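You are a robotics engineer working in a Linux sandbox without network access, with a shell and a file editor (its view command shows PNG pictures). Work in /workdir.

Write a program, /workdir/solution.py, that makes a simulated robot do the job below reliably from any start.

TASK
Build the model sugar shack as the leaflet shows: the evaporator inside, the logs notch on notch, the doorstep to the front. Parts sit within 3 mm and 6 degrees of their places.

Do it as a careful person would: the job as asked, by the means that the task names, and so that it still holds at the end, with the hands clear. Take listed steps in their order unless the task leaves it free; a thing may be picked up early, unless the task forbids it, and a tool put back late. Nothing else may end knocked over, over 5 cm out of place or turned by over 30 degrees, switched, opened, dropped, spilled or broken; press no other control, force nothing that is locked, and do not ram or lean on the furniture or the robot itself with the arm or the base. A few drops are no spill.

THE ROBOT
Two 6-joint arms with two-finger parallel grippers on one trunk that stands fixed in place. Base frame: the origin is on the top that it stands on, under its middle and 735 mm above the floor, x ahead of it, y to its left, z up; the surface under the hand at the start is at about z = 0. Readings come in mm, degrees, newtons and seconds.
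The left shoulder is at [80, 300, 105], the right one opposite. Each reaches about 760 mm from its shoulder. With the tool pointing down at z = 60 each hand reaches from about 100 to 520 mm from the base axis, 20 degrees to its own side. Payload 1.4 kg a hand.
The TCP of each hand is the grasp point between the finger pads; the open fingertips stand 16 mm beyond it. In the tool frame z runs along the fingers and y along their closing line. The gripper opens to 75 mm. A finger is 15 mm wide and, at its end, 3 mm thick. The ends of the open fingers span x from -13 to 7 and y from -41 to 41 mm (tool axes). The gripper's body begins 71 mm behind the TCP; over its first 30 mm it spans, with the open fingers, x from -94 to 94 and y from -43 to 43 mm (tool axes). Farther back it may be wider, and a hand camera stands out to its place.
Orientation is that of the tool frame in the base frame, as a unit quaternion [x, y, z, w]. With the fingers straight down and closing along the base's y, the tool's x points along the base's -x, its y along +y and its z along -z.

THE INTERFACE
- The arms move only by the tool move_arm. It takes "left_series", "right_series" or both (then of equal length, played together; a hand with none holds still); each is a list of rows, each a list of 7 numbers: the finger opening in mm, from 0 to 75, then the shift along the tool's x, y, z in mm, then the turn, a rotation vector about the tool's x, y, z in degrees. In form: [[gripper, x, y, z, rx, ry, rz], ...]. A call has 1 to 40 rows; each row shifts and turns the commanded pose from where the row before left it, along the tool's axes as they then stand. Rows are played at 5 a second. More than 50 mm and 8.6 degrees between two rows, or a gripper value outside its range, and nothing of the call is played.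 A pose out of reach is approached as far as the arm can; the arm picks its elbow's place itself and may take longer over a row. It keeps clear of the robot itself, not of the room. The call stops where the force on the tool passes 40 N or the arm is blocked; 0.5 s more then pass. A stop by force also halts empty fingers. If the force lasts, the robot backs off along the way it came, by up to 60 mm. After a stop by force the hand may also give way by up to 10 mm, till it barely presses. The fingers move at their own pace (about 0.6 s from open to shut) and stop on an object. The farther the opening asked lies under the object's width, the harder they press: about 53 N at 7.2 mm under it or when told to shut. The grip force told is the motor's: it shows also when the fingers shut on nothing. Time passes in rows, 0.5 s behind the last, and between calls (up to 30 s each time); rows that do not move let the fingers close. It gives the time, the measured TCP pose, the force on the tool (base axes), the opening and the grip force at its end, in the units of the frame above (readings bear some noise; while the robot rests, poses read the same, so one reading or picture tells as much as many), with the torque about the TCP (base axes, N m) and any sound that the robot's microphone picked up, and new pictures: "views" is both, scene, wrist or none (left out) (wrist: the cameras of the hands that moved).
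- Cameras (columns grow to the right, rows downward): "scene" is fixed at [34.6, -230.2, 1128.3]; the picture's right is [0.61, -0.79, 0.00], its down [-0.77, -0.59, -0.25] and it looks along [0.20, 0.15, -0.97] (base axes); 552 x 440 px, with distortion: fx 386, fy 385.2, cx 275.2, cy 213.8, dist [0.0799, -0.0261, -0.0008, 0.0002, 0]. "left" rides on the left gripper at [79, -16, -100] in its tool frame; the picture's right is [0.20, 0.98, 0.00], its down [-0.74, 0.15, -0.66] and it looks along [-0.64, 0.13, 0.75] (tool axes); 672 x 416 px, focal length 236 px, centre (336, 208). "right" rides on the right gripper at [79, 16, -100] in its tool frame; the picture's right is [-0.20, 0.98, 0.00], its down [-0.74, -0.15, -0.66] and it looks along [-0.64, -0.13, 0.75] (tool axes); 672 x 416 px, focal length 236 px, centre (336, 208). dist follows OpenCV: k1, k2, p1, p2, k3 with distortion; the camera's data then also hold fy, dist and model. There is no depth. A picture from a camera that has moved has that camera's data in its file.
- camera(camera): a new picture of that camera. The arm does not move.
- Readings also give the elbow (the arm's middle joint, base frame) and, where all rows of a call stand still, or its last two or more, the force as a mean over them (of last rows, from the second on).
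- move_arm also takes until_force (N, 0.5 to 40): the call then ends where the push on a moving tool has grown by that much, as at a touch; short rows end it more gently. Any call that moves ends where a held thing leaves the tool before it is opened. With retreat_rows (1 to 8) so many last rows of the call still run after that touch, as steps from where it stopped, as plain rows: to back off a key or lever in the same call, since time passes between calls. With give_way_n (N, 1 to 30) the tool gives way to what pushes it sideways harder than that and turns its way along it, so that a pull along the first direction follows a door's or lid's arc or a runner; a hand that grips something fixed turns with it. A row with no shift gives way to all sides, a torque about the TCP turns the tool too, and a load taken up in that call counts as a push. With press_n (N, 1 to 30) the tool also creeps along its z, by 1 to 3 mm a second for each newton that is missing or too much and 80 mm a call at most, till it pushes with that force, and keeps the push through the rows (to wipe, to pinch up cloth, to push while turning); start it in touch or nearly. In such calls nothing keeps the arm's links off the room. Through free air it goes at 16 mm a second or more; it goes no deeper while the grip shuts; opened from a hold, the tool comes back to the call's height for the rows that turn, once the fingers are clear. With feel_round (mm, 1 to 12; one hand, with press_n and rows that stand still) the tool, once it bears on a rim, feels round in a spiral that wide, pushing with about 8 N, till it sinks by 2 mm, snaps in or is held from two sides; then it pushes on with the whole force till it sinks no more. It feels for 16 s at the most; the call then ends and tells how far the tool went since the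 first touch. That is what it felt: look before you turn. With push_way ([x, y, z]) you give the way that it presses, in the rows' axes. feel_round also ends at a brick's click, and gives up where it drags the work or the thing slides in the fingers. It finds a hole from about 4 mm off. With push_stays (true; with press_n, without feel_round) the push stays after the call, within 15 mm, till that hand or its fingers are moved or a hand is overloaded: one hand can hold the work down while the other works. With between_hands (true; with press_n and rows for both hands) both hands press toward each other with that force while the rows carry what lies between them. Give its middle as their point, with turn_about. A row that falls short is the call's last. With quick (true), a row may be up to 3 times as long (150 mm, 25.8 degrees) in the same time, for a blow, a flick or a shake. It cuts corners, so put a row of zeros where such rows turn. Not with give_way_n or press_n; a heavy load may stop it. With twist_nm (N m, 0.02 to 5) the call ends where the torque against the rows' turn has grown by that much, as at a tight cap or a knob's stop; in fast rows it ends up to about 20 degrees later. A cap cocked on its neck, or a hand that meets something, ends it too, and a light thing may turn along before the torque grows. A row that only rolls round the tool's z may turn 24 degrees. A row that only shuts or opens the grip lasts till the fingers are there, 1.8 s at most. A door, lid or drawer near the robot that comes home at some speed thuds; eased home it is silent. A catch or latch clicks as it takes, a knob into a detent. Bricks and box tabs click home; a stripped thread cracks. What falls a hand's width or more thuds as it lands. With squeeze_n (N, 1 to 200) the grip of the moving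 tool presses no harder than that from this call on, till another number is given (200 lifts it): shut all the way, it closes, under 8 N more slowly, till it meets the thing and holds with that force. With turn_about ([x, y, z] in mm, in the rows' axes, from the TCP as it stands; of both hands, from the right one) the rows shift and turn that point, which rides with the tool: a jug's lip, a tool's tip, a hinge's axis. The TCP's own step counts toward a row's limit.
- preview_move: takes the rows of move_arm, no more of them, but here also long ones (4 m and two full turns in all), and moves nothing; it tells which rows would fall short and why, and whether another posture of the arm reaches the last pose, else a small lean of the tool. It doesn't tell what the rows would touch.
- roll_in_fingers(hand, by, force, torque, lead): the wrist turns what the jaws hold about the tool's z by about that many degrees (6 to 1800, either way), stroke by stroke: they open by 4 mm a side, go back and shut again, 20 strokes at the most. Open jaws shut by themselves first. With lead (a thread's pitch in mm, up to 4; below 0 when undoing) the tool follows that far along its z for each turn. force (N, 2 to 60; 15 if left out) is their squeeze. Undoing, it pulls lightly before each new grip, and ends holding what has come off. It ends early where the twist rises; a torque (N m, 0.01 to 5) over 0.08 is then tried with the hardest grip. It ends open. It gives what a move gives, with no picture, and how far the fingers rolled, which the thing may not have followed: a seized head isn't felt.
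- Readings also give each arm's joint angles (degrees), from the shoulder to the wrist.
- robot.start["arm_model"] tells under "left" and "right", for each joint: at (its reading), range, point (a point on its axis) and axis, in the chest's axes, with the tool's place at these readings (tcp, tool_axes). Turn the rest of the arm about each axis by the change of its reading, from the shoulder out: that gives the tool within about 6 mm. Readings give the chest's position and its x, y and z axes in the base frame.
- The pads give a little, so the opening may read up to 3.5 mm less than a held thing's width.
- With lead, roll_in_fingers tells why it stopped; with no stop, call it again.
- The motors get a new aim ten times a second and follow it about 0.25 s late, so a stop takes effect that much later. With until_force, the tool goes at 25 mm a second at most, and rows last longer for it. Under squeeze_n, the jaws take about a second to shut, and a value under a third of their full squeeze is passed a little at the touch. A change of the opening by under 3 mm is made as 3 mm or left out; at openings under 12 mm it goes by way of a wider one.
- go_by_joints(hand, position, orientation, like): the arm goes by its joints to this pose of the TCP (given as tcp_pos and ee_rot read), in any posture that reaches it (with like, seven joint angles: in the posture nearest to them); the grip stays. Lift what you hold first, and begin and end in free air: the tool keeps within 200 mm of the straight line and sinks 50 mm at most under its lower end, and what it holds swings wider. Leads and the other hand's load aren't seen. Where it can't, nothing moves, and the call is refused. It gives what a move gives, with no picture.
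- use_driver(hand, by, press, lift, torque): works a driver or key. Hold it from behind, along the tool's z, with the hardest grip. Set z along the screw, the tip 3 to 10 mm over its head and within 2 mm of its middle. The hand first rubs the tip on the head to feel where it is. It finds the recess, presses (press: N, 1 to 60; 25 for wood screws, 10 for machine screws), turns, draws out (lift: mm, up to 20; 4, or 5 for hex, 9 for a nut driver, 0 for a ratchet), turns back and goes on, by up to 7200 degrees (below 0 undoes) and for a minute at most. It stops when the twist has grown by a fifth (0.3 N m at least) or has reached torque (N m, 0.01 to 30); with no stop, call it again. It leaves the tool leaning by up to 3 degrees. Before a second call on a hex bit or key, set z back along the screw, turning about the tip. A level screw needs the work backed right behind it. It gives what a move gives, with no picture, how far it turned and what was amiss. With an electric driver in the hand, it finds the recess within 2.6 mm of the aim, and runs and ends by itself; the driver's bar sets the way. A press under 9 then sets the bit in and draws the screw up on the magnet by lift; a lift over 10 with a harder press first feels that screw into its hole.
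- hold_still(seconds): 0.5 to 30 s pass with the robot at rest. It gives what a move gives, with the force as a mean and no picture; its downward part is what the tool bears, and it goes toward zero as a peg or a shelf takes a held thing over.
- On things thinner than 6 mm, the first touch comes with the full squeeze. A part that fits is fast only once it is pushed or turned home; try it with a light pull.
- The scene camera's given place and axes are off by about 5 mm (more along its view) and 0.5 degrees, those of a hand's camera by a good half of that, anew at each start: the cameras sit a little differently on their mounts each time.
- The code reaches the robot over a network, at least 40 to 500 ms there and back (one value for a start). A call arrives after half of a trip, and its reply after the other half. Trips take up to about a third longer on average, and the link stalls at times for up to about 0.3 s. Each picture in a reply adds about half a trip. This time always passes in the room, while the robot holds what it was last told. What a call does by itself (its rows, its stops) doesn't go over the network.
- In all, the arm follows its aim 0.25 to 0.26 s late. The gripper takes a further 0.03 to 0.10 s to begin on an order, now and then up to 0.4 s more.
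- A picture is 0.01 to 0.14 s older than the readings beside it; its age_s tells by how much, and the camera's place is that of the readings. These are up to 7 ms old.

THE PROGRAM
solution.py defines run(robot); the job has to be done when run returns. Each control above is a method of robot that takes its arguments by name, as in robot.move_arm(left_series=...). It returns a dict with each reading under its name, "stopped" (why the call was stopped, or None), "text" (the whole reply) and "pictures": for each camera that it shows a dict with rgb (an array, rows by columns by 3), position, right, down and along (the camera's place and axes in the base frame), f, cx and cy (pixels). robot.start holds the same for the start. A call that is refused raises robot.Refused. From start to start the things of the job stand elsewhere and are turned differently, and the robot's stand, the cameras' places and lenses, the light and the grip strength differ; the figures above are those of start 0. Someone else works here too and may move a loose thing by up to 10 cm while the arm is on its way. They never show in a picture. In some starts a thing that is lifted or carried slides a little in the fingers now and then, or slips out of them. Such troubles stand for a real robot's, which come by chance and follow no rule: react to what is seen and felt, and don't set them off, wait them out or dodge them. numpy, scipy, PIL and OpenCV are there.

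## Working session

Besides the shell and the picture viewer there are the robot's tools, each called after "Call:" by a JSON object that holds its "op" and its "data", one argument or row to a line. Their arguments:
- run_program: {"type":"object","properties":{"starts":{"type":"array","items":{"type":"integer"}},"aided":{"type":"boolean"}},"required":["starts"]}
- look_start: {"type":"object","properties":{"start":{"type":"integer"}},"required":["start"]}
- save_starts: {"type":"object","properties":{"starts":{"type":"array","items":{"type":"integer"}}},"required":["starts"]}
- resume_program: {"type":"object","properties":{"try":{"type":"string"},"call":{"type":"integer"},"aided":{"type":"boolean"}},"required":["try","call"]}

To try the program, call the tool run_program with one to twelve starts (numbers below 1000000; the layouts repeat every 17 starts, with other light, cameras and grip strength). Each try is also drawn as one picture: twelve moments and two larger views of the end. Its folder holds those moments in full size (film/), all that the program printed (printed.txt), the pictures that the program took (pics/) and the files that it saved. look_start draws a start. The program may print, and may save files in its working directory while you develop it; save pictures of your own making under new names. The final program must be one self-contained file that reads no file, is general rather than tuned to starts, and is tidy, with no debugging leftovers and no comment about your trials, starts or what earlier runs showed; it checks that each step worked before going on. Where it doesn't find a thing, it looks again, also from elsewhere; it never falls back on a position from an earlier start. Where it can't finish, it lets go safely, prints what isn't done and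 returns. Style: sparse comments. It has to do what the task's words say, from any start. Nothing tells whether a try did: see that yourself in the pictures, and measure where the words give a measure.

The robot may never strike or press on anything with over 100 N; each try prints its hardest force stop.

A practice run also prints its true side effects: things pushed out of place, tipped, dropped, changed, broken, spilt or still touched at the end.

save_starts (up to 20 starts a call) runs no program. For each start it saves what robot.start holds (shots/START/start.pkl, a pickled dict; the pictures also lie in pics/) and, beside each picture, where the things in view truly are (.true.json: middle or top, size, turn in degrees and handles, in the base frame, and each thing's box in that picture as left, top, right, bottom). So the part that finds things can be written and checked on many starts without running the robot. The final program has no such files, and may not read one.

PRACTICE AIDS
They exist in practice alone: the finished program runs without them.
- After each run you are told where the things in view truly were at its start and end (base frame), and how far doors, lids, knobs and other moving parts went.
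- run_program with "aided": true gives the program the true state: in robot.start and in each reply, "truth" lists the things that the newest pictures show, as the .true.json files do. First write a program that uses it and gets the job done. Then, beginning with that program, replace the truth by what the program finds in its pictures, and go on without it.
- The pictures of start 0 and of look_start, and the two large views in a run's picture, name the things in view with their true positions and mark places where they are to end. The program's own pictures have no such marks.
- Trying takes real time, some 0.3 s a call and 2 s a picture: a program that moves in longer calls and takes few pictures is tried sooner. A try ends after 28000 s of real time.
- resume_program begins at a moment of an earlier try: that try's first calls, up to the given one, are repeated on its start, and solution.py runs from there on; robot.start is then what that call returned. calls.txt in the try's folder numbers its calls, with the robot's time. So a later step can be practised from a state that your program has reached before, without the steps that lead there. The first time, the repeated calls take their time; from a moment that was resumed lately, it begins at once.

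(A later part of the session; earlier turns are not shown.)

View /workdir/view/f.png

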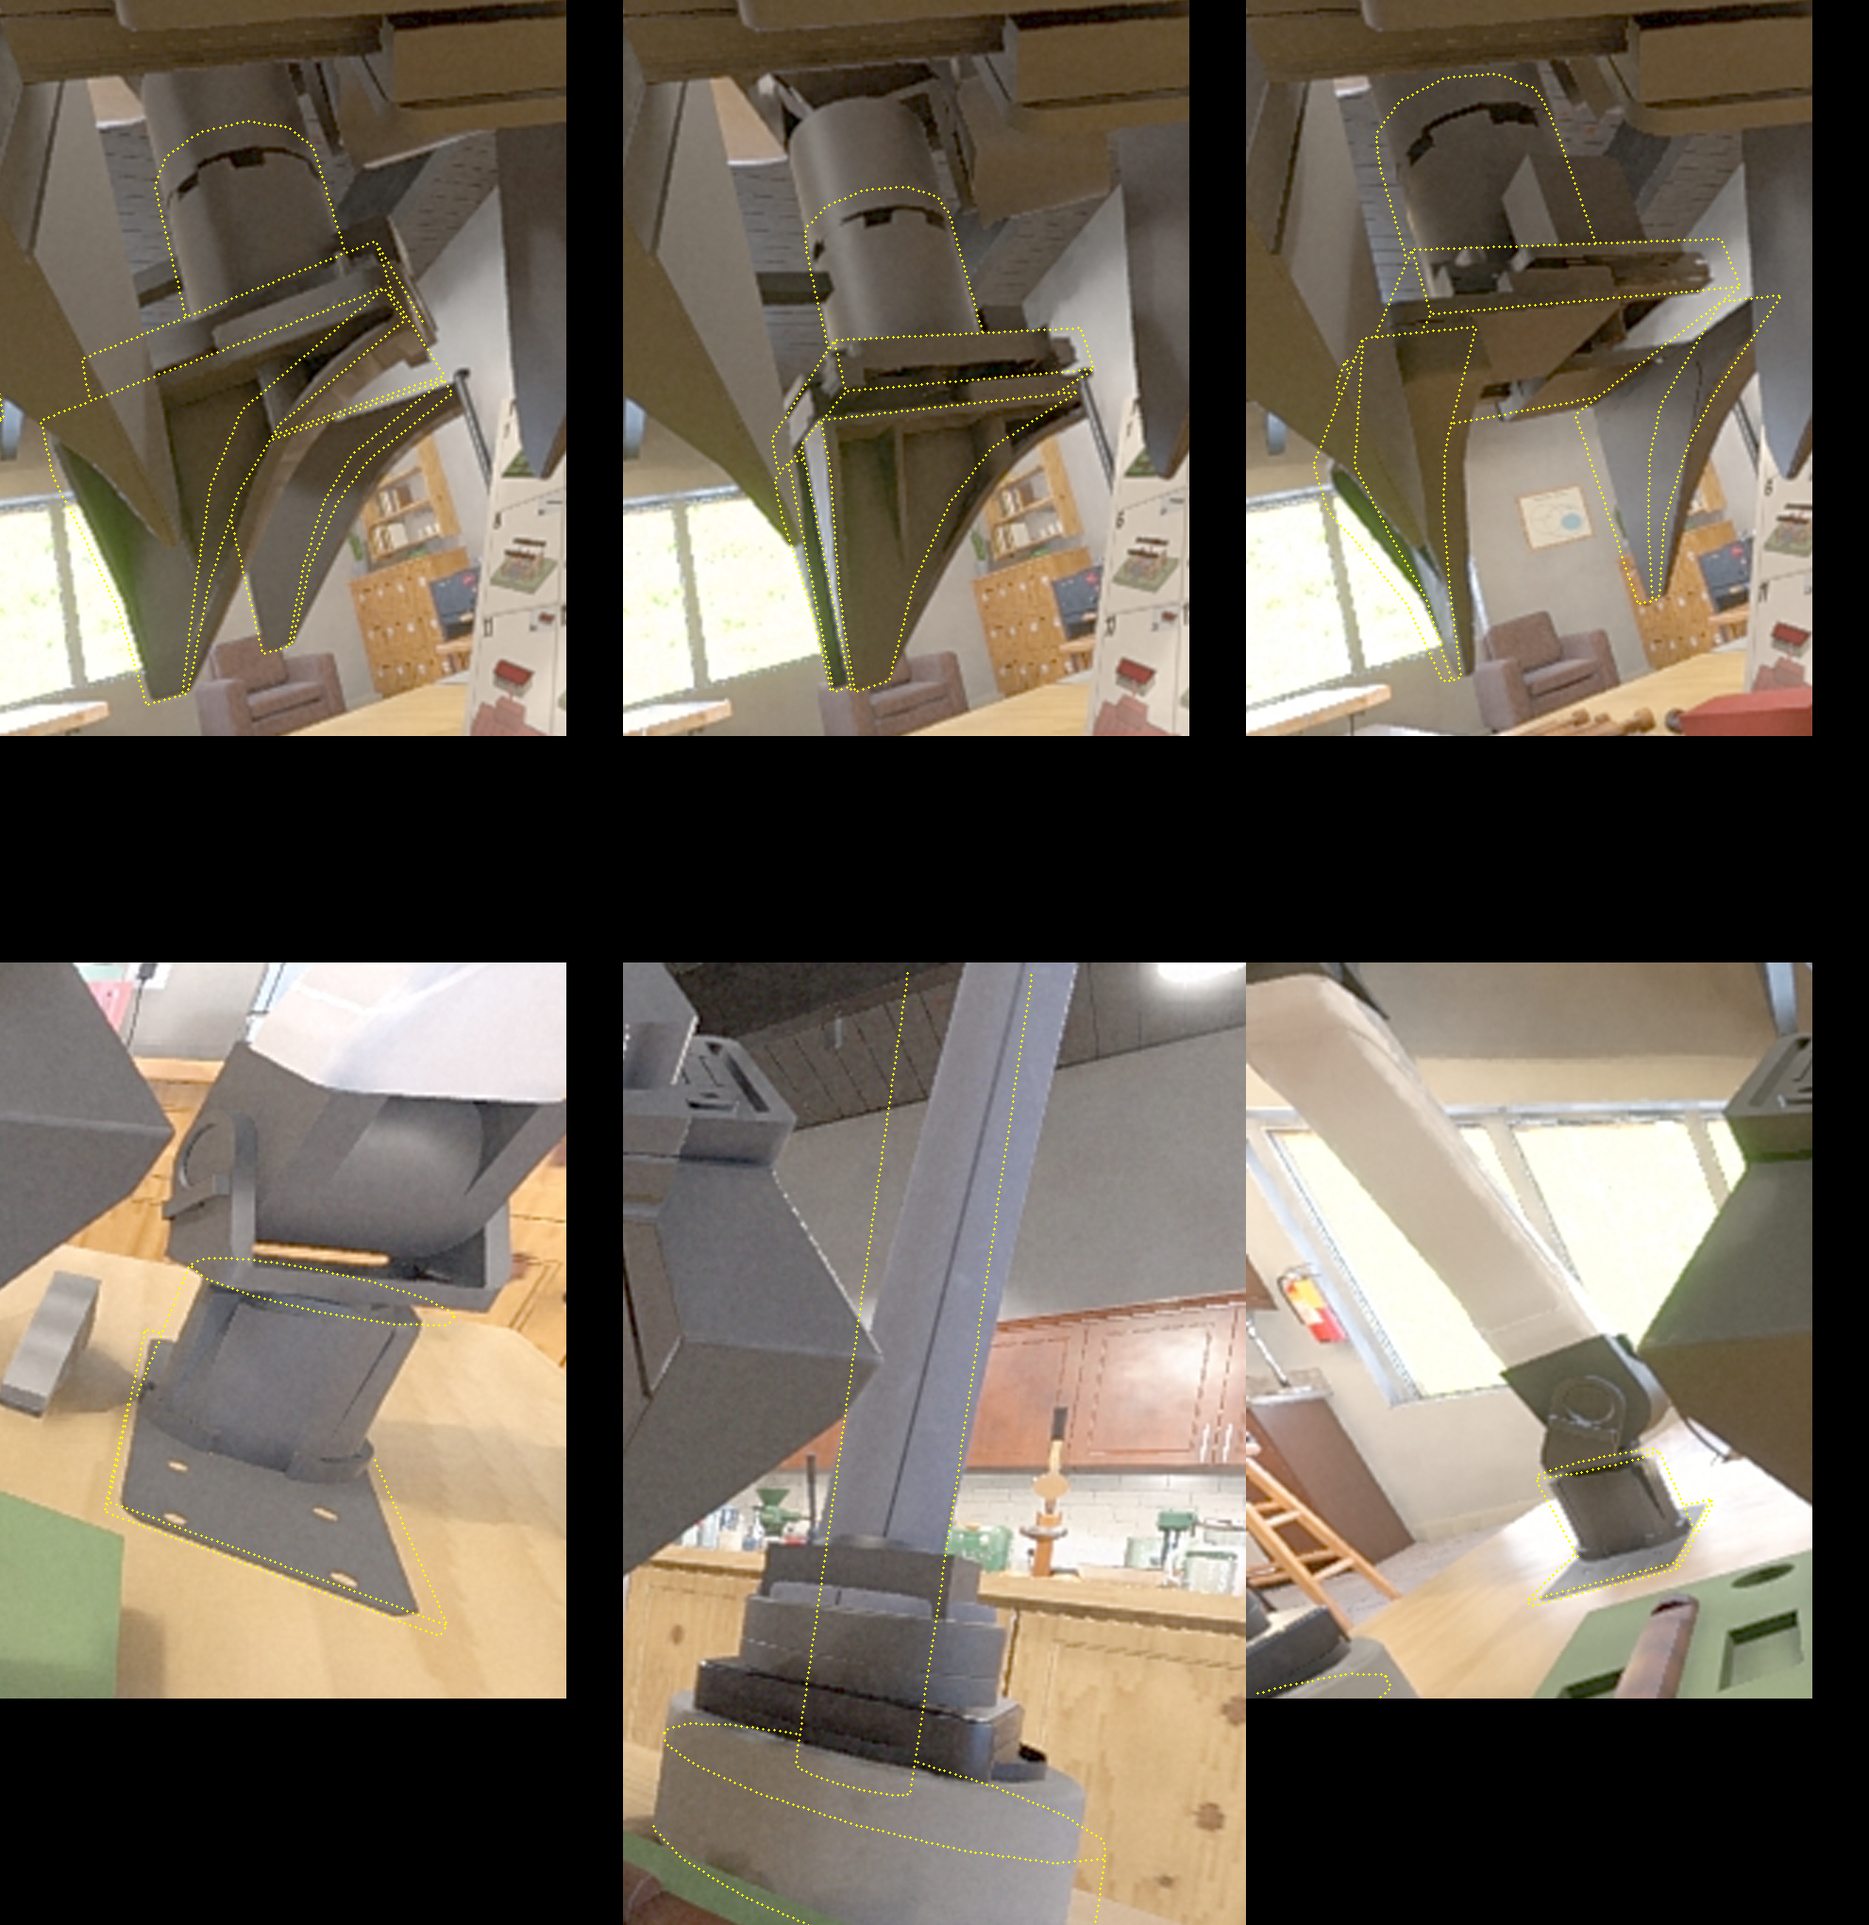

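```bash
cd /workdir && ls -la && ls src runs && cat chain0.py && cat src/a_geom.py
```

```text
total 36428
drwxr-xr-x  9 agent agent     4096 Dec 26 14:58 .
drwxr-xr-x 22 root  root      4096 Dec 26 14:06 ..
-rw-r--r--  1 agent agent      127 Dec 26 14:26 T5.txt
drwxr-xr-x  2 agent agent     4096 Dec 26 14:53 __pycache__
-rw-r--r--  1 agent agent     3322 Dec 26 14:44 ba.py
-rw-r--r--  1 agent agent 37130748 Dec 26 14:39 base004.pkl
-rw-r--r--  1 agent agent     3865 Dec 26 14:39 cal.py
-rw-r--r--  1 agent agent     2995 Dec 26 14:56 chain0.py
-rw-r--r--  1 agent agent      861 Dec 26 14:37 col0.py
-rw-r--r--  1 agent agent     4245 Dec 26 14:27 dev.py
-rw-r--r--  1 agent agent     2331 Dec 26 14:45 fing.py
-rw-r--r--  1 agent agent      522 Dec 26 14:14 geo.py
-rw-r--r--  1 agent agent     1406 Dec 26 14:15 kin.py
-rw-r--r--  1 agent agent     5504 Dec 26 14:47 meas.py
-rw-r--r--  1 agent agent    10170 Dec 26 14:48 meas006.pkl
-rw-r--r--  1 agent agent      626 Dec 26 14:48 meas2.py
-rw-r--r--  1 agent agent      646 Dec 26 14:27 mock.py
-rw-r--r--  1 agent agent     1011 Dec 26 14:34 mont.py
drwxr-xr-x  2 agent agent     4096 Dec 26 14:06 pics
-rw-r--r--  1 agent agent      685 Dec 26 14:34 rl.py
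drwxr-xr-x 10 agent agent     4096 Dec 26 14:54 runs
drwxr-xr-x 19 agent agent     4096 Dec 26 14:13 shots
-rw-r--r--  1 agent agent     1581 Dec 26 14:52 solution.py
drwxr-xr-x  2 agent agent     4096 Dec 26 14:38 src
drwxr-xr-x  3 agent agent     4096 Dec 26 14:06 start0
-rw-r--r--  1 agent agent      475 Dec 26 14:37 t1.py
-rw-r--r--  1 agent agent     1356 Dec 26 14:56 t10.py
-rw-r--r--  1 agent agent     1677 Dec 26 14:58 t11.py
-rw-r--r--  1 agent agent      602 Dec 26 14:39 t2.py
-rw-r--r--  1 agent agent      904 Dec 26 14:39 t3.py
-rw-r--r--  1 agent agent      585 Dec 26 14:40 t4.py
-rw-r--r--  1 agent agent      810 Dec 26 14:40 t5.py
-rw-r--r--  1 agent agent     1250 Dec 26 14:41 t6.py
-rw-r--r--  1 agent agent      252 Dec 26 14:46 t7.py
-rw-r--r--  1 agent agent     2108 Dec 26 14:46 t8.py
-rw-r--r--  1 agent agent     1715 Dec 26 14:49 t9.py
drwxr-xr-x  2 agent agent     4096 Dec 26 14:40 view
-rw-r--r--  1 agent agent      485 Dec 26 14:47 x006.pkl
runs:
002_start1
003_start10
004_start10
005_start5
006_start5
007_start10
007_start3
007_start5

src:
a_geom.py
c_vision.py
exec(open('/workdir/src/a_geom.py').read())
def spin(axis, degrees):
    a = np.radians(degrees)
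    R = np.zeros(np.shape(a) + (3, 3))
    i, j = (axis + 1) % 3, (axis + 2) % 3
    R[..., axis, axis] = 1
    R[..., i, i] = R[..., j, j] = np.cos(a)
    R[..., j, i] = np.sin(a)
    R[..., i, j] = -np.sin(a)
    return R
class Chain:
    def __init__(self, model, chest):
        self.used = [i for i, (low, high) in enumerate(model['range']) if low < high]
        at, self.limits, point, axis = (np.array(model[k], float)[self.used] for k in ('at', 'range', 'point', 'axis'))
        point += chest
        wrist = point[5] + axis[5] * (axis[5] @ (point[4] - point[5]))
        self.foot = point[0] * (1, 1, 0)
        self.tool = np.array(model['tool_axes']) @ (np.add(model['tcp'], chest) - wrist)
        flat = (np.vstack([point[1:4], wrist]) - self.foot) @ spin(2, -at[0]) @ (1j, 0, 1)
        self.shoulder = flat[0]
        self.links = np.diff(flat) * np.exp(-1j * np.radians(np.cumsum(at[1:4])))
    def forward(self, q):
        q=np.asarray(q,float)
        swing = spin(2, -q[..., 0])
        pitch = np.cumsum(q[..., 1:4], -1)
        flat = self.shoulder + np.cumsum(self.links * np.exp(1j * np.radians(pitch)), -1)
        T = np.zeros(q.shape[:-1] + (4, 4))
        T[..., :3, :3] = swing @ spin(1, pitch[..., 2]) @ spin(0, 90 - q[..., 4]) @ spin(2, -q[..., 5])
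        T[..., :3, 3] = self.foot + swing[..., 0] * flat[..., 2:].imag + Z * flat[..., 2:].real + T[..., :3, :3] @ self.tool
        T[..., 3, 3] = 1
        return T
    def inverse(self, T):
        wrist = T[..., :3, 3] - T[..., :3, :3] @ self.tool - self.foot
        swing = -np.arctan2(wrist[..., 1], wrist[..., 0])
        R = spin(2, np.degrees(swing)) @ T[..., :3, :3]
        pitch = np.arctan2(R[..., 0, 2], R[..., 2, 2]) % (2 * np.pi)
        upper, fore, hand = self.links
        span = wrist[..., 2] + 1j * np.hypot(wrist[..., 0], wrist[..., 1]) - self.shoulder - hand * np.exp(1j * pitch)
        bend = (abs(span) ** 2 - abs(upper) ** 2 - abs(fore) ** 2) / (2 * abs(upper * fore))
        elbow = np.arccos(np.clip(bend, -1, 1)) - np.angle(fore / upper)
        shoulder = np.angle(span / (upper + fore * np.exp(1j * elbow)))
        return np.degrees(np.stack([swing, shoulder, elbow, pitch - shoulder - elbow,
            np.arccos(np.clip(-R[..., 1, 2], -1, 1)), np.arctan2(-R[..., 1, 0], R[..., 1, 1])], -1))
def toolpose(o,c): return pose(o[c+'_tcp_pos'],Rotation.from_quat(o[c+'_ee_rot']).as_matrix())
if __name__=='__main__':
    from rl import *
    L=runlog('006');st=L[0][2]
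    for c in('left','right'):
        k=Chain(st['arm_model'][c],np.array(st['chest position']));print(k.foot,k.tool,k.shoulder,abs(k.links),np.degrees(np.angle(k.links)))
        E=np.array([k.inverse(toolpose(o,c))-np.array(o[c+'_joint angles'])[k.used] for n,kw,o in L if c+'_tcp_pos' in o]);print(E.mean(0).round(2),E.std(0).round(2))
        q=np.array([20,10,80,60,70,40.]);print(k.inverse(k.forward(q))-q)
import itertools

import cv2
import numpy as np
from scipy.spatial import ConvexHull
from scipy.spatial.transform import Rotation

# ---------------------------------------------------------------- poses (4 x 4, mm, degrees)

X, Y, Z = np.eye(3)


def pose(place=(0, 0, 0), axes=np.eye(3)):
    T = np.eye(4)
    T[:3, :3], T[:3, 3] = axes, place
    return T


def turn(axis, degrees):
    return pose(axes=Rotation.from_rotvec(np.asarray(axis, float) * degrees, degrees=True).as_matrix())


def inv(T):
    return pose(-T[:3, :3].T @ T[:3, 3], T[:3, :3].T)


def carry(T, points):
    return np.asarray(points, float) @ T[:3, :3].T + T[:3, 3]


def twist_pose(v):
    return pose(v[:3], Rotation.from_rotvec(v[3:]).as_matrix())


def pose_twist(T):
    return np.r_[T[:3, 3], Rotation.from_matrix(T[:3, :3]).as_rotvec()]


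def adjoint(T):
    A = np.zeros((6, 6))
    A[:3, :3] = A[3:, 3:] = T[:3, :3]
    A[:3, 3:] = np.cross(T[:3, 3], T[:3, :3].T).T
    return A


def gap(A, B):
    """Distance and angle between two poses."""
    v = pose_twist(inv(A) @ B)
    return np.linalg.norm(v[:3]), np.degrees(np.linalg.norm(v[3:]))


def blend(A, B, share):
    return A @ twist_pose(pose_twist(inv(A) @ B) * share)


def heading(T):
    return np.degrees(np.arctan2(T[1, 0], T[0, 0]))


def spread(mm, degrees):
    """Covariance of a pose from its standard deviations."""
    return np.diag(np.r_[np.broadcast_to(mm, 3), np.radians(np.broadcast_to(degrees, 3))] ** 2)


# ---------------------------------------------------------------- shapes

def box(x, y, z):
    spans = [s if isinstance(s, tuple) else (-s, s) for s in (x, y, z)]
    return np.array(list(itertools.product(*spans)), float)


def prism(outline, x):
    return np.array([(end, y, z) for end in (x if isinstance(x, tuple) else (-x, x)) for y, z in outline], float)


def ring(radius, z, sides=16, centre=(0, 0)):
    a = (np.arange(sides) + .5) * 2 * np.pi / sides
    return np.c_[centre[0] + radius * np.cos(a), centre[1] + radius * np.sin(a), np.full(sides, z)]


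def rim(x, y, z):
    return np.array([(x[0], y[0], z), (x[1], y[0], z), (x[1], y[1], z), (x[0], y[1], z)], float)


class Shape:
    """A union of convex solids (corner points, material), with outlines drawn on upward faces."""

    def __init__(self, solids, outlines=()):
        self.solids = [np.asarray(points, float) for points, _ in solids]
        self.corners = np.vstack(self.solids + list(outlines))
        planes, self.first, self.face_material, self.faces, edges, sides = [], [], [], [], [], []
        offset = 0
        for points, (_, material) in zip(self.solids, solids):
            equations = ConvexHull(points).equations
            equations = equations[np.unique(equations.round(4) + 0., axis=0, return_index=True)[1]]
            on = np.abs(points @ equations[:, :3].T + equations[:, 3]) < 1e-3
            for a, b in itertools.combinations(range(len(equations)), 2):
                shared = np.flatnonzero(on[:, a] & on[:, b])
                if len(shared) == 2:
                    edges.append(shared + offset)
                    sides.append((equations[a, :3], equations[b, :3]))
            self.first.append(len(planes))
            planes += list(equations)
            self.face_material += [MATERIALS.index(material)] * len(equations)
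            offset += len(points)
        solid_edges = len(edges)
        for outline in outlines:
            edges += [(offset + i, offset + (i + 1) % len(outline)) for i in range(len(outline))]
            sides += [(Z, Z)] * len(outline)
            offset += len(outline)
        self.planes, self.edges, self.sides = np.array(planes), np.array(edges), np.array(sides)
        self.face_material = np.array(self.face_material)
        self.drawn = np.arange(len(edges)) >= solid_edges
        self.sharp = self.drawn | ((self.sides[:, 0] * self.sides[:, 1]).sum(1) < .72)
        self.low, self.high = self.corners.min(0), self.corners.max(0)

    def cast(self, origin, rays):
        """Depth and face of each ray's first hit (inf for a miss)."""
        slope = rays @ self.planes[:, :3].T
        slope[slope == 0] = 1e-12
        t = -(self.planes[:, :3] @ origin + self.planes[:, 3]) / slope
        entering = np.where(slope < 0, t, -np.inf)
        enter = np.maximum.reduceat(entering, self.first, axis=1)
        leave = np.minimum.reduceat(np.where(slope > 0, t, np.inf), self.first, axis=1)
        depth = np.where((enter < leave) & (enter > 0), enter, np.inf).min(1)
        return depth, (entering == depth[:, None]).argmax(1)

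    def distance(self, points):
        """How far points are outside the shape (a lower bound; below zero inside)."""
        heights = points @ self.planes[:, :3].T + self.planes[:, 3]
        return np.maximum.reduceat(heights, self.first, axis=1).min(1)
```

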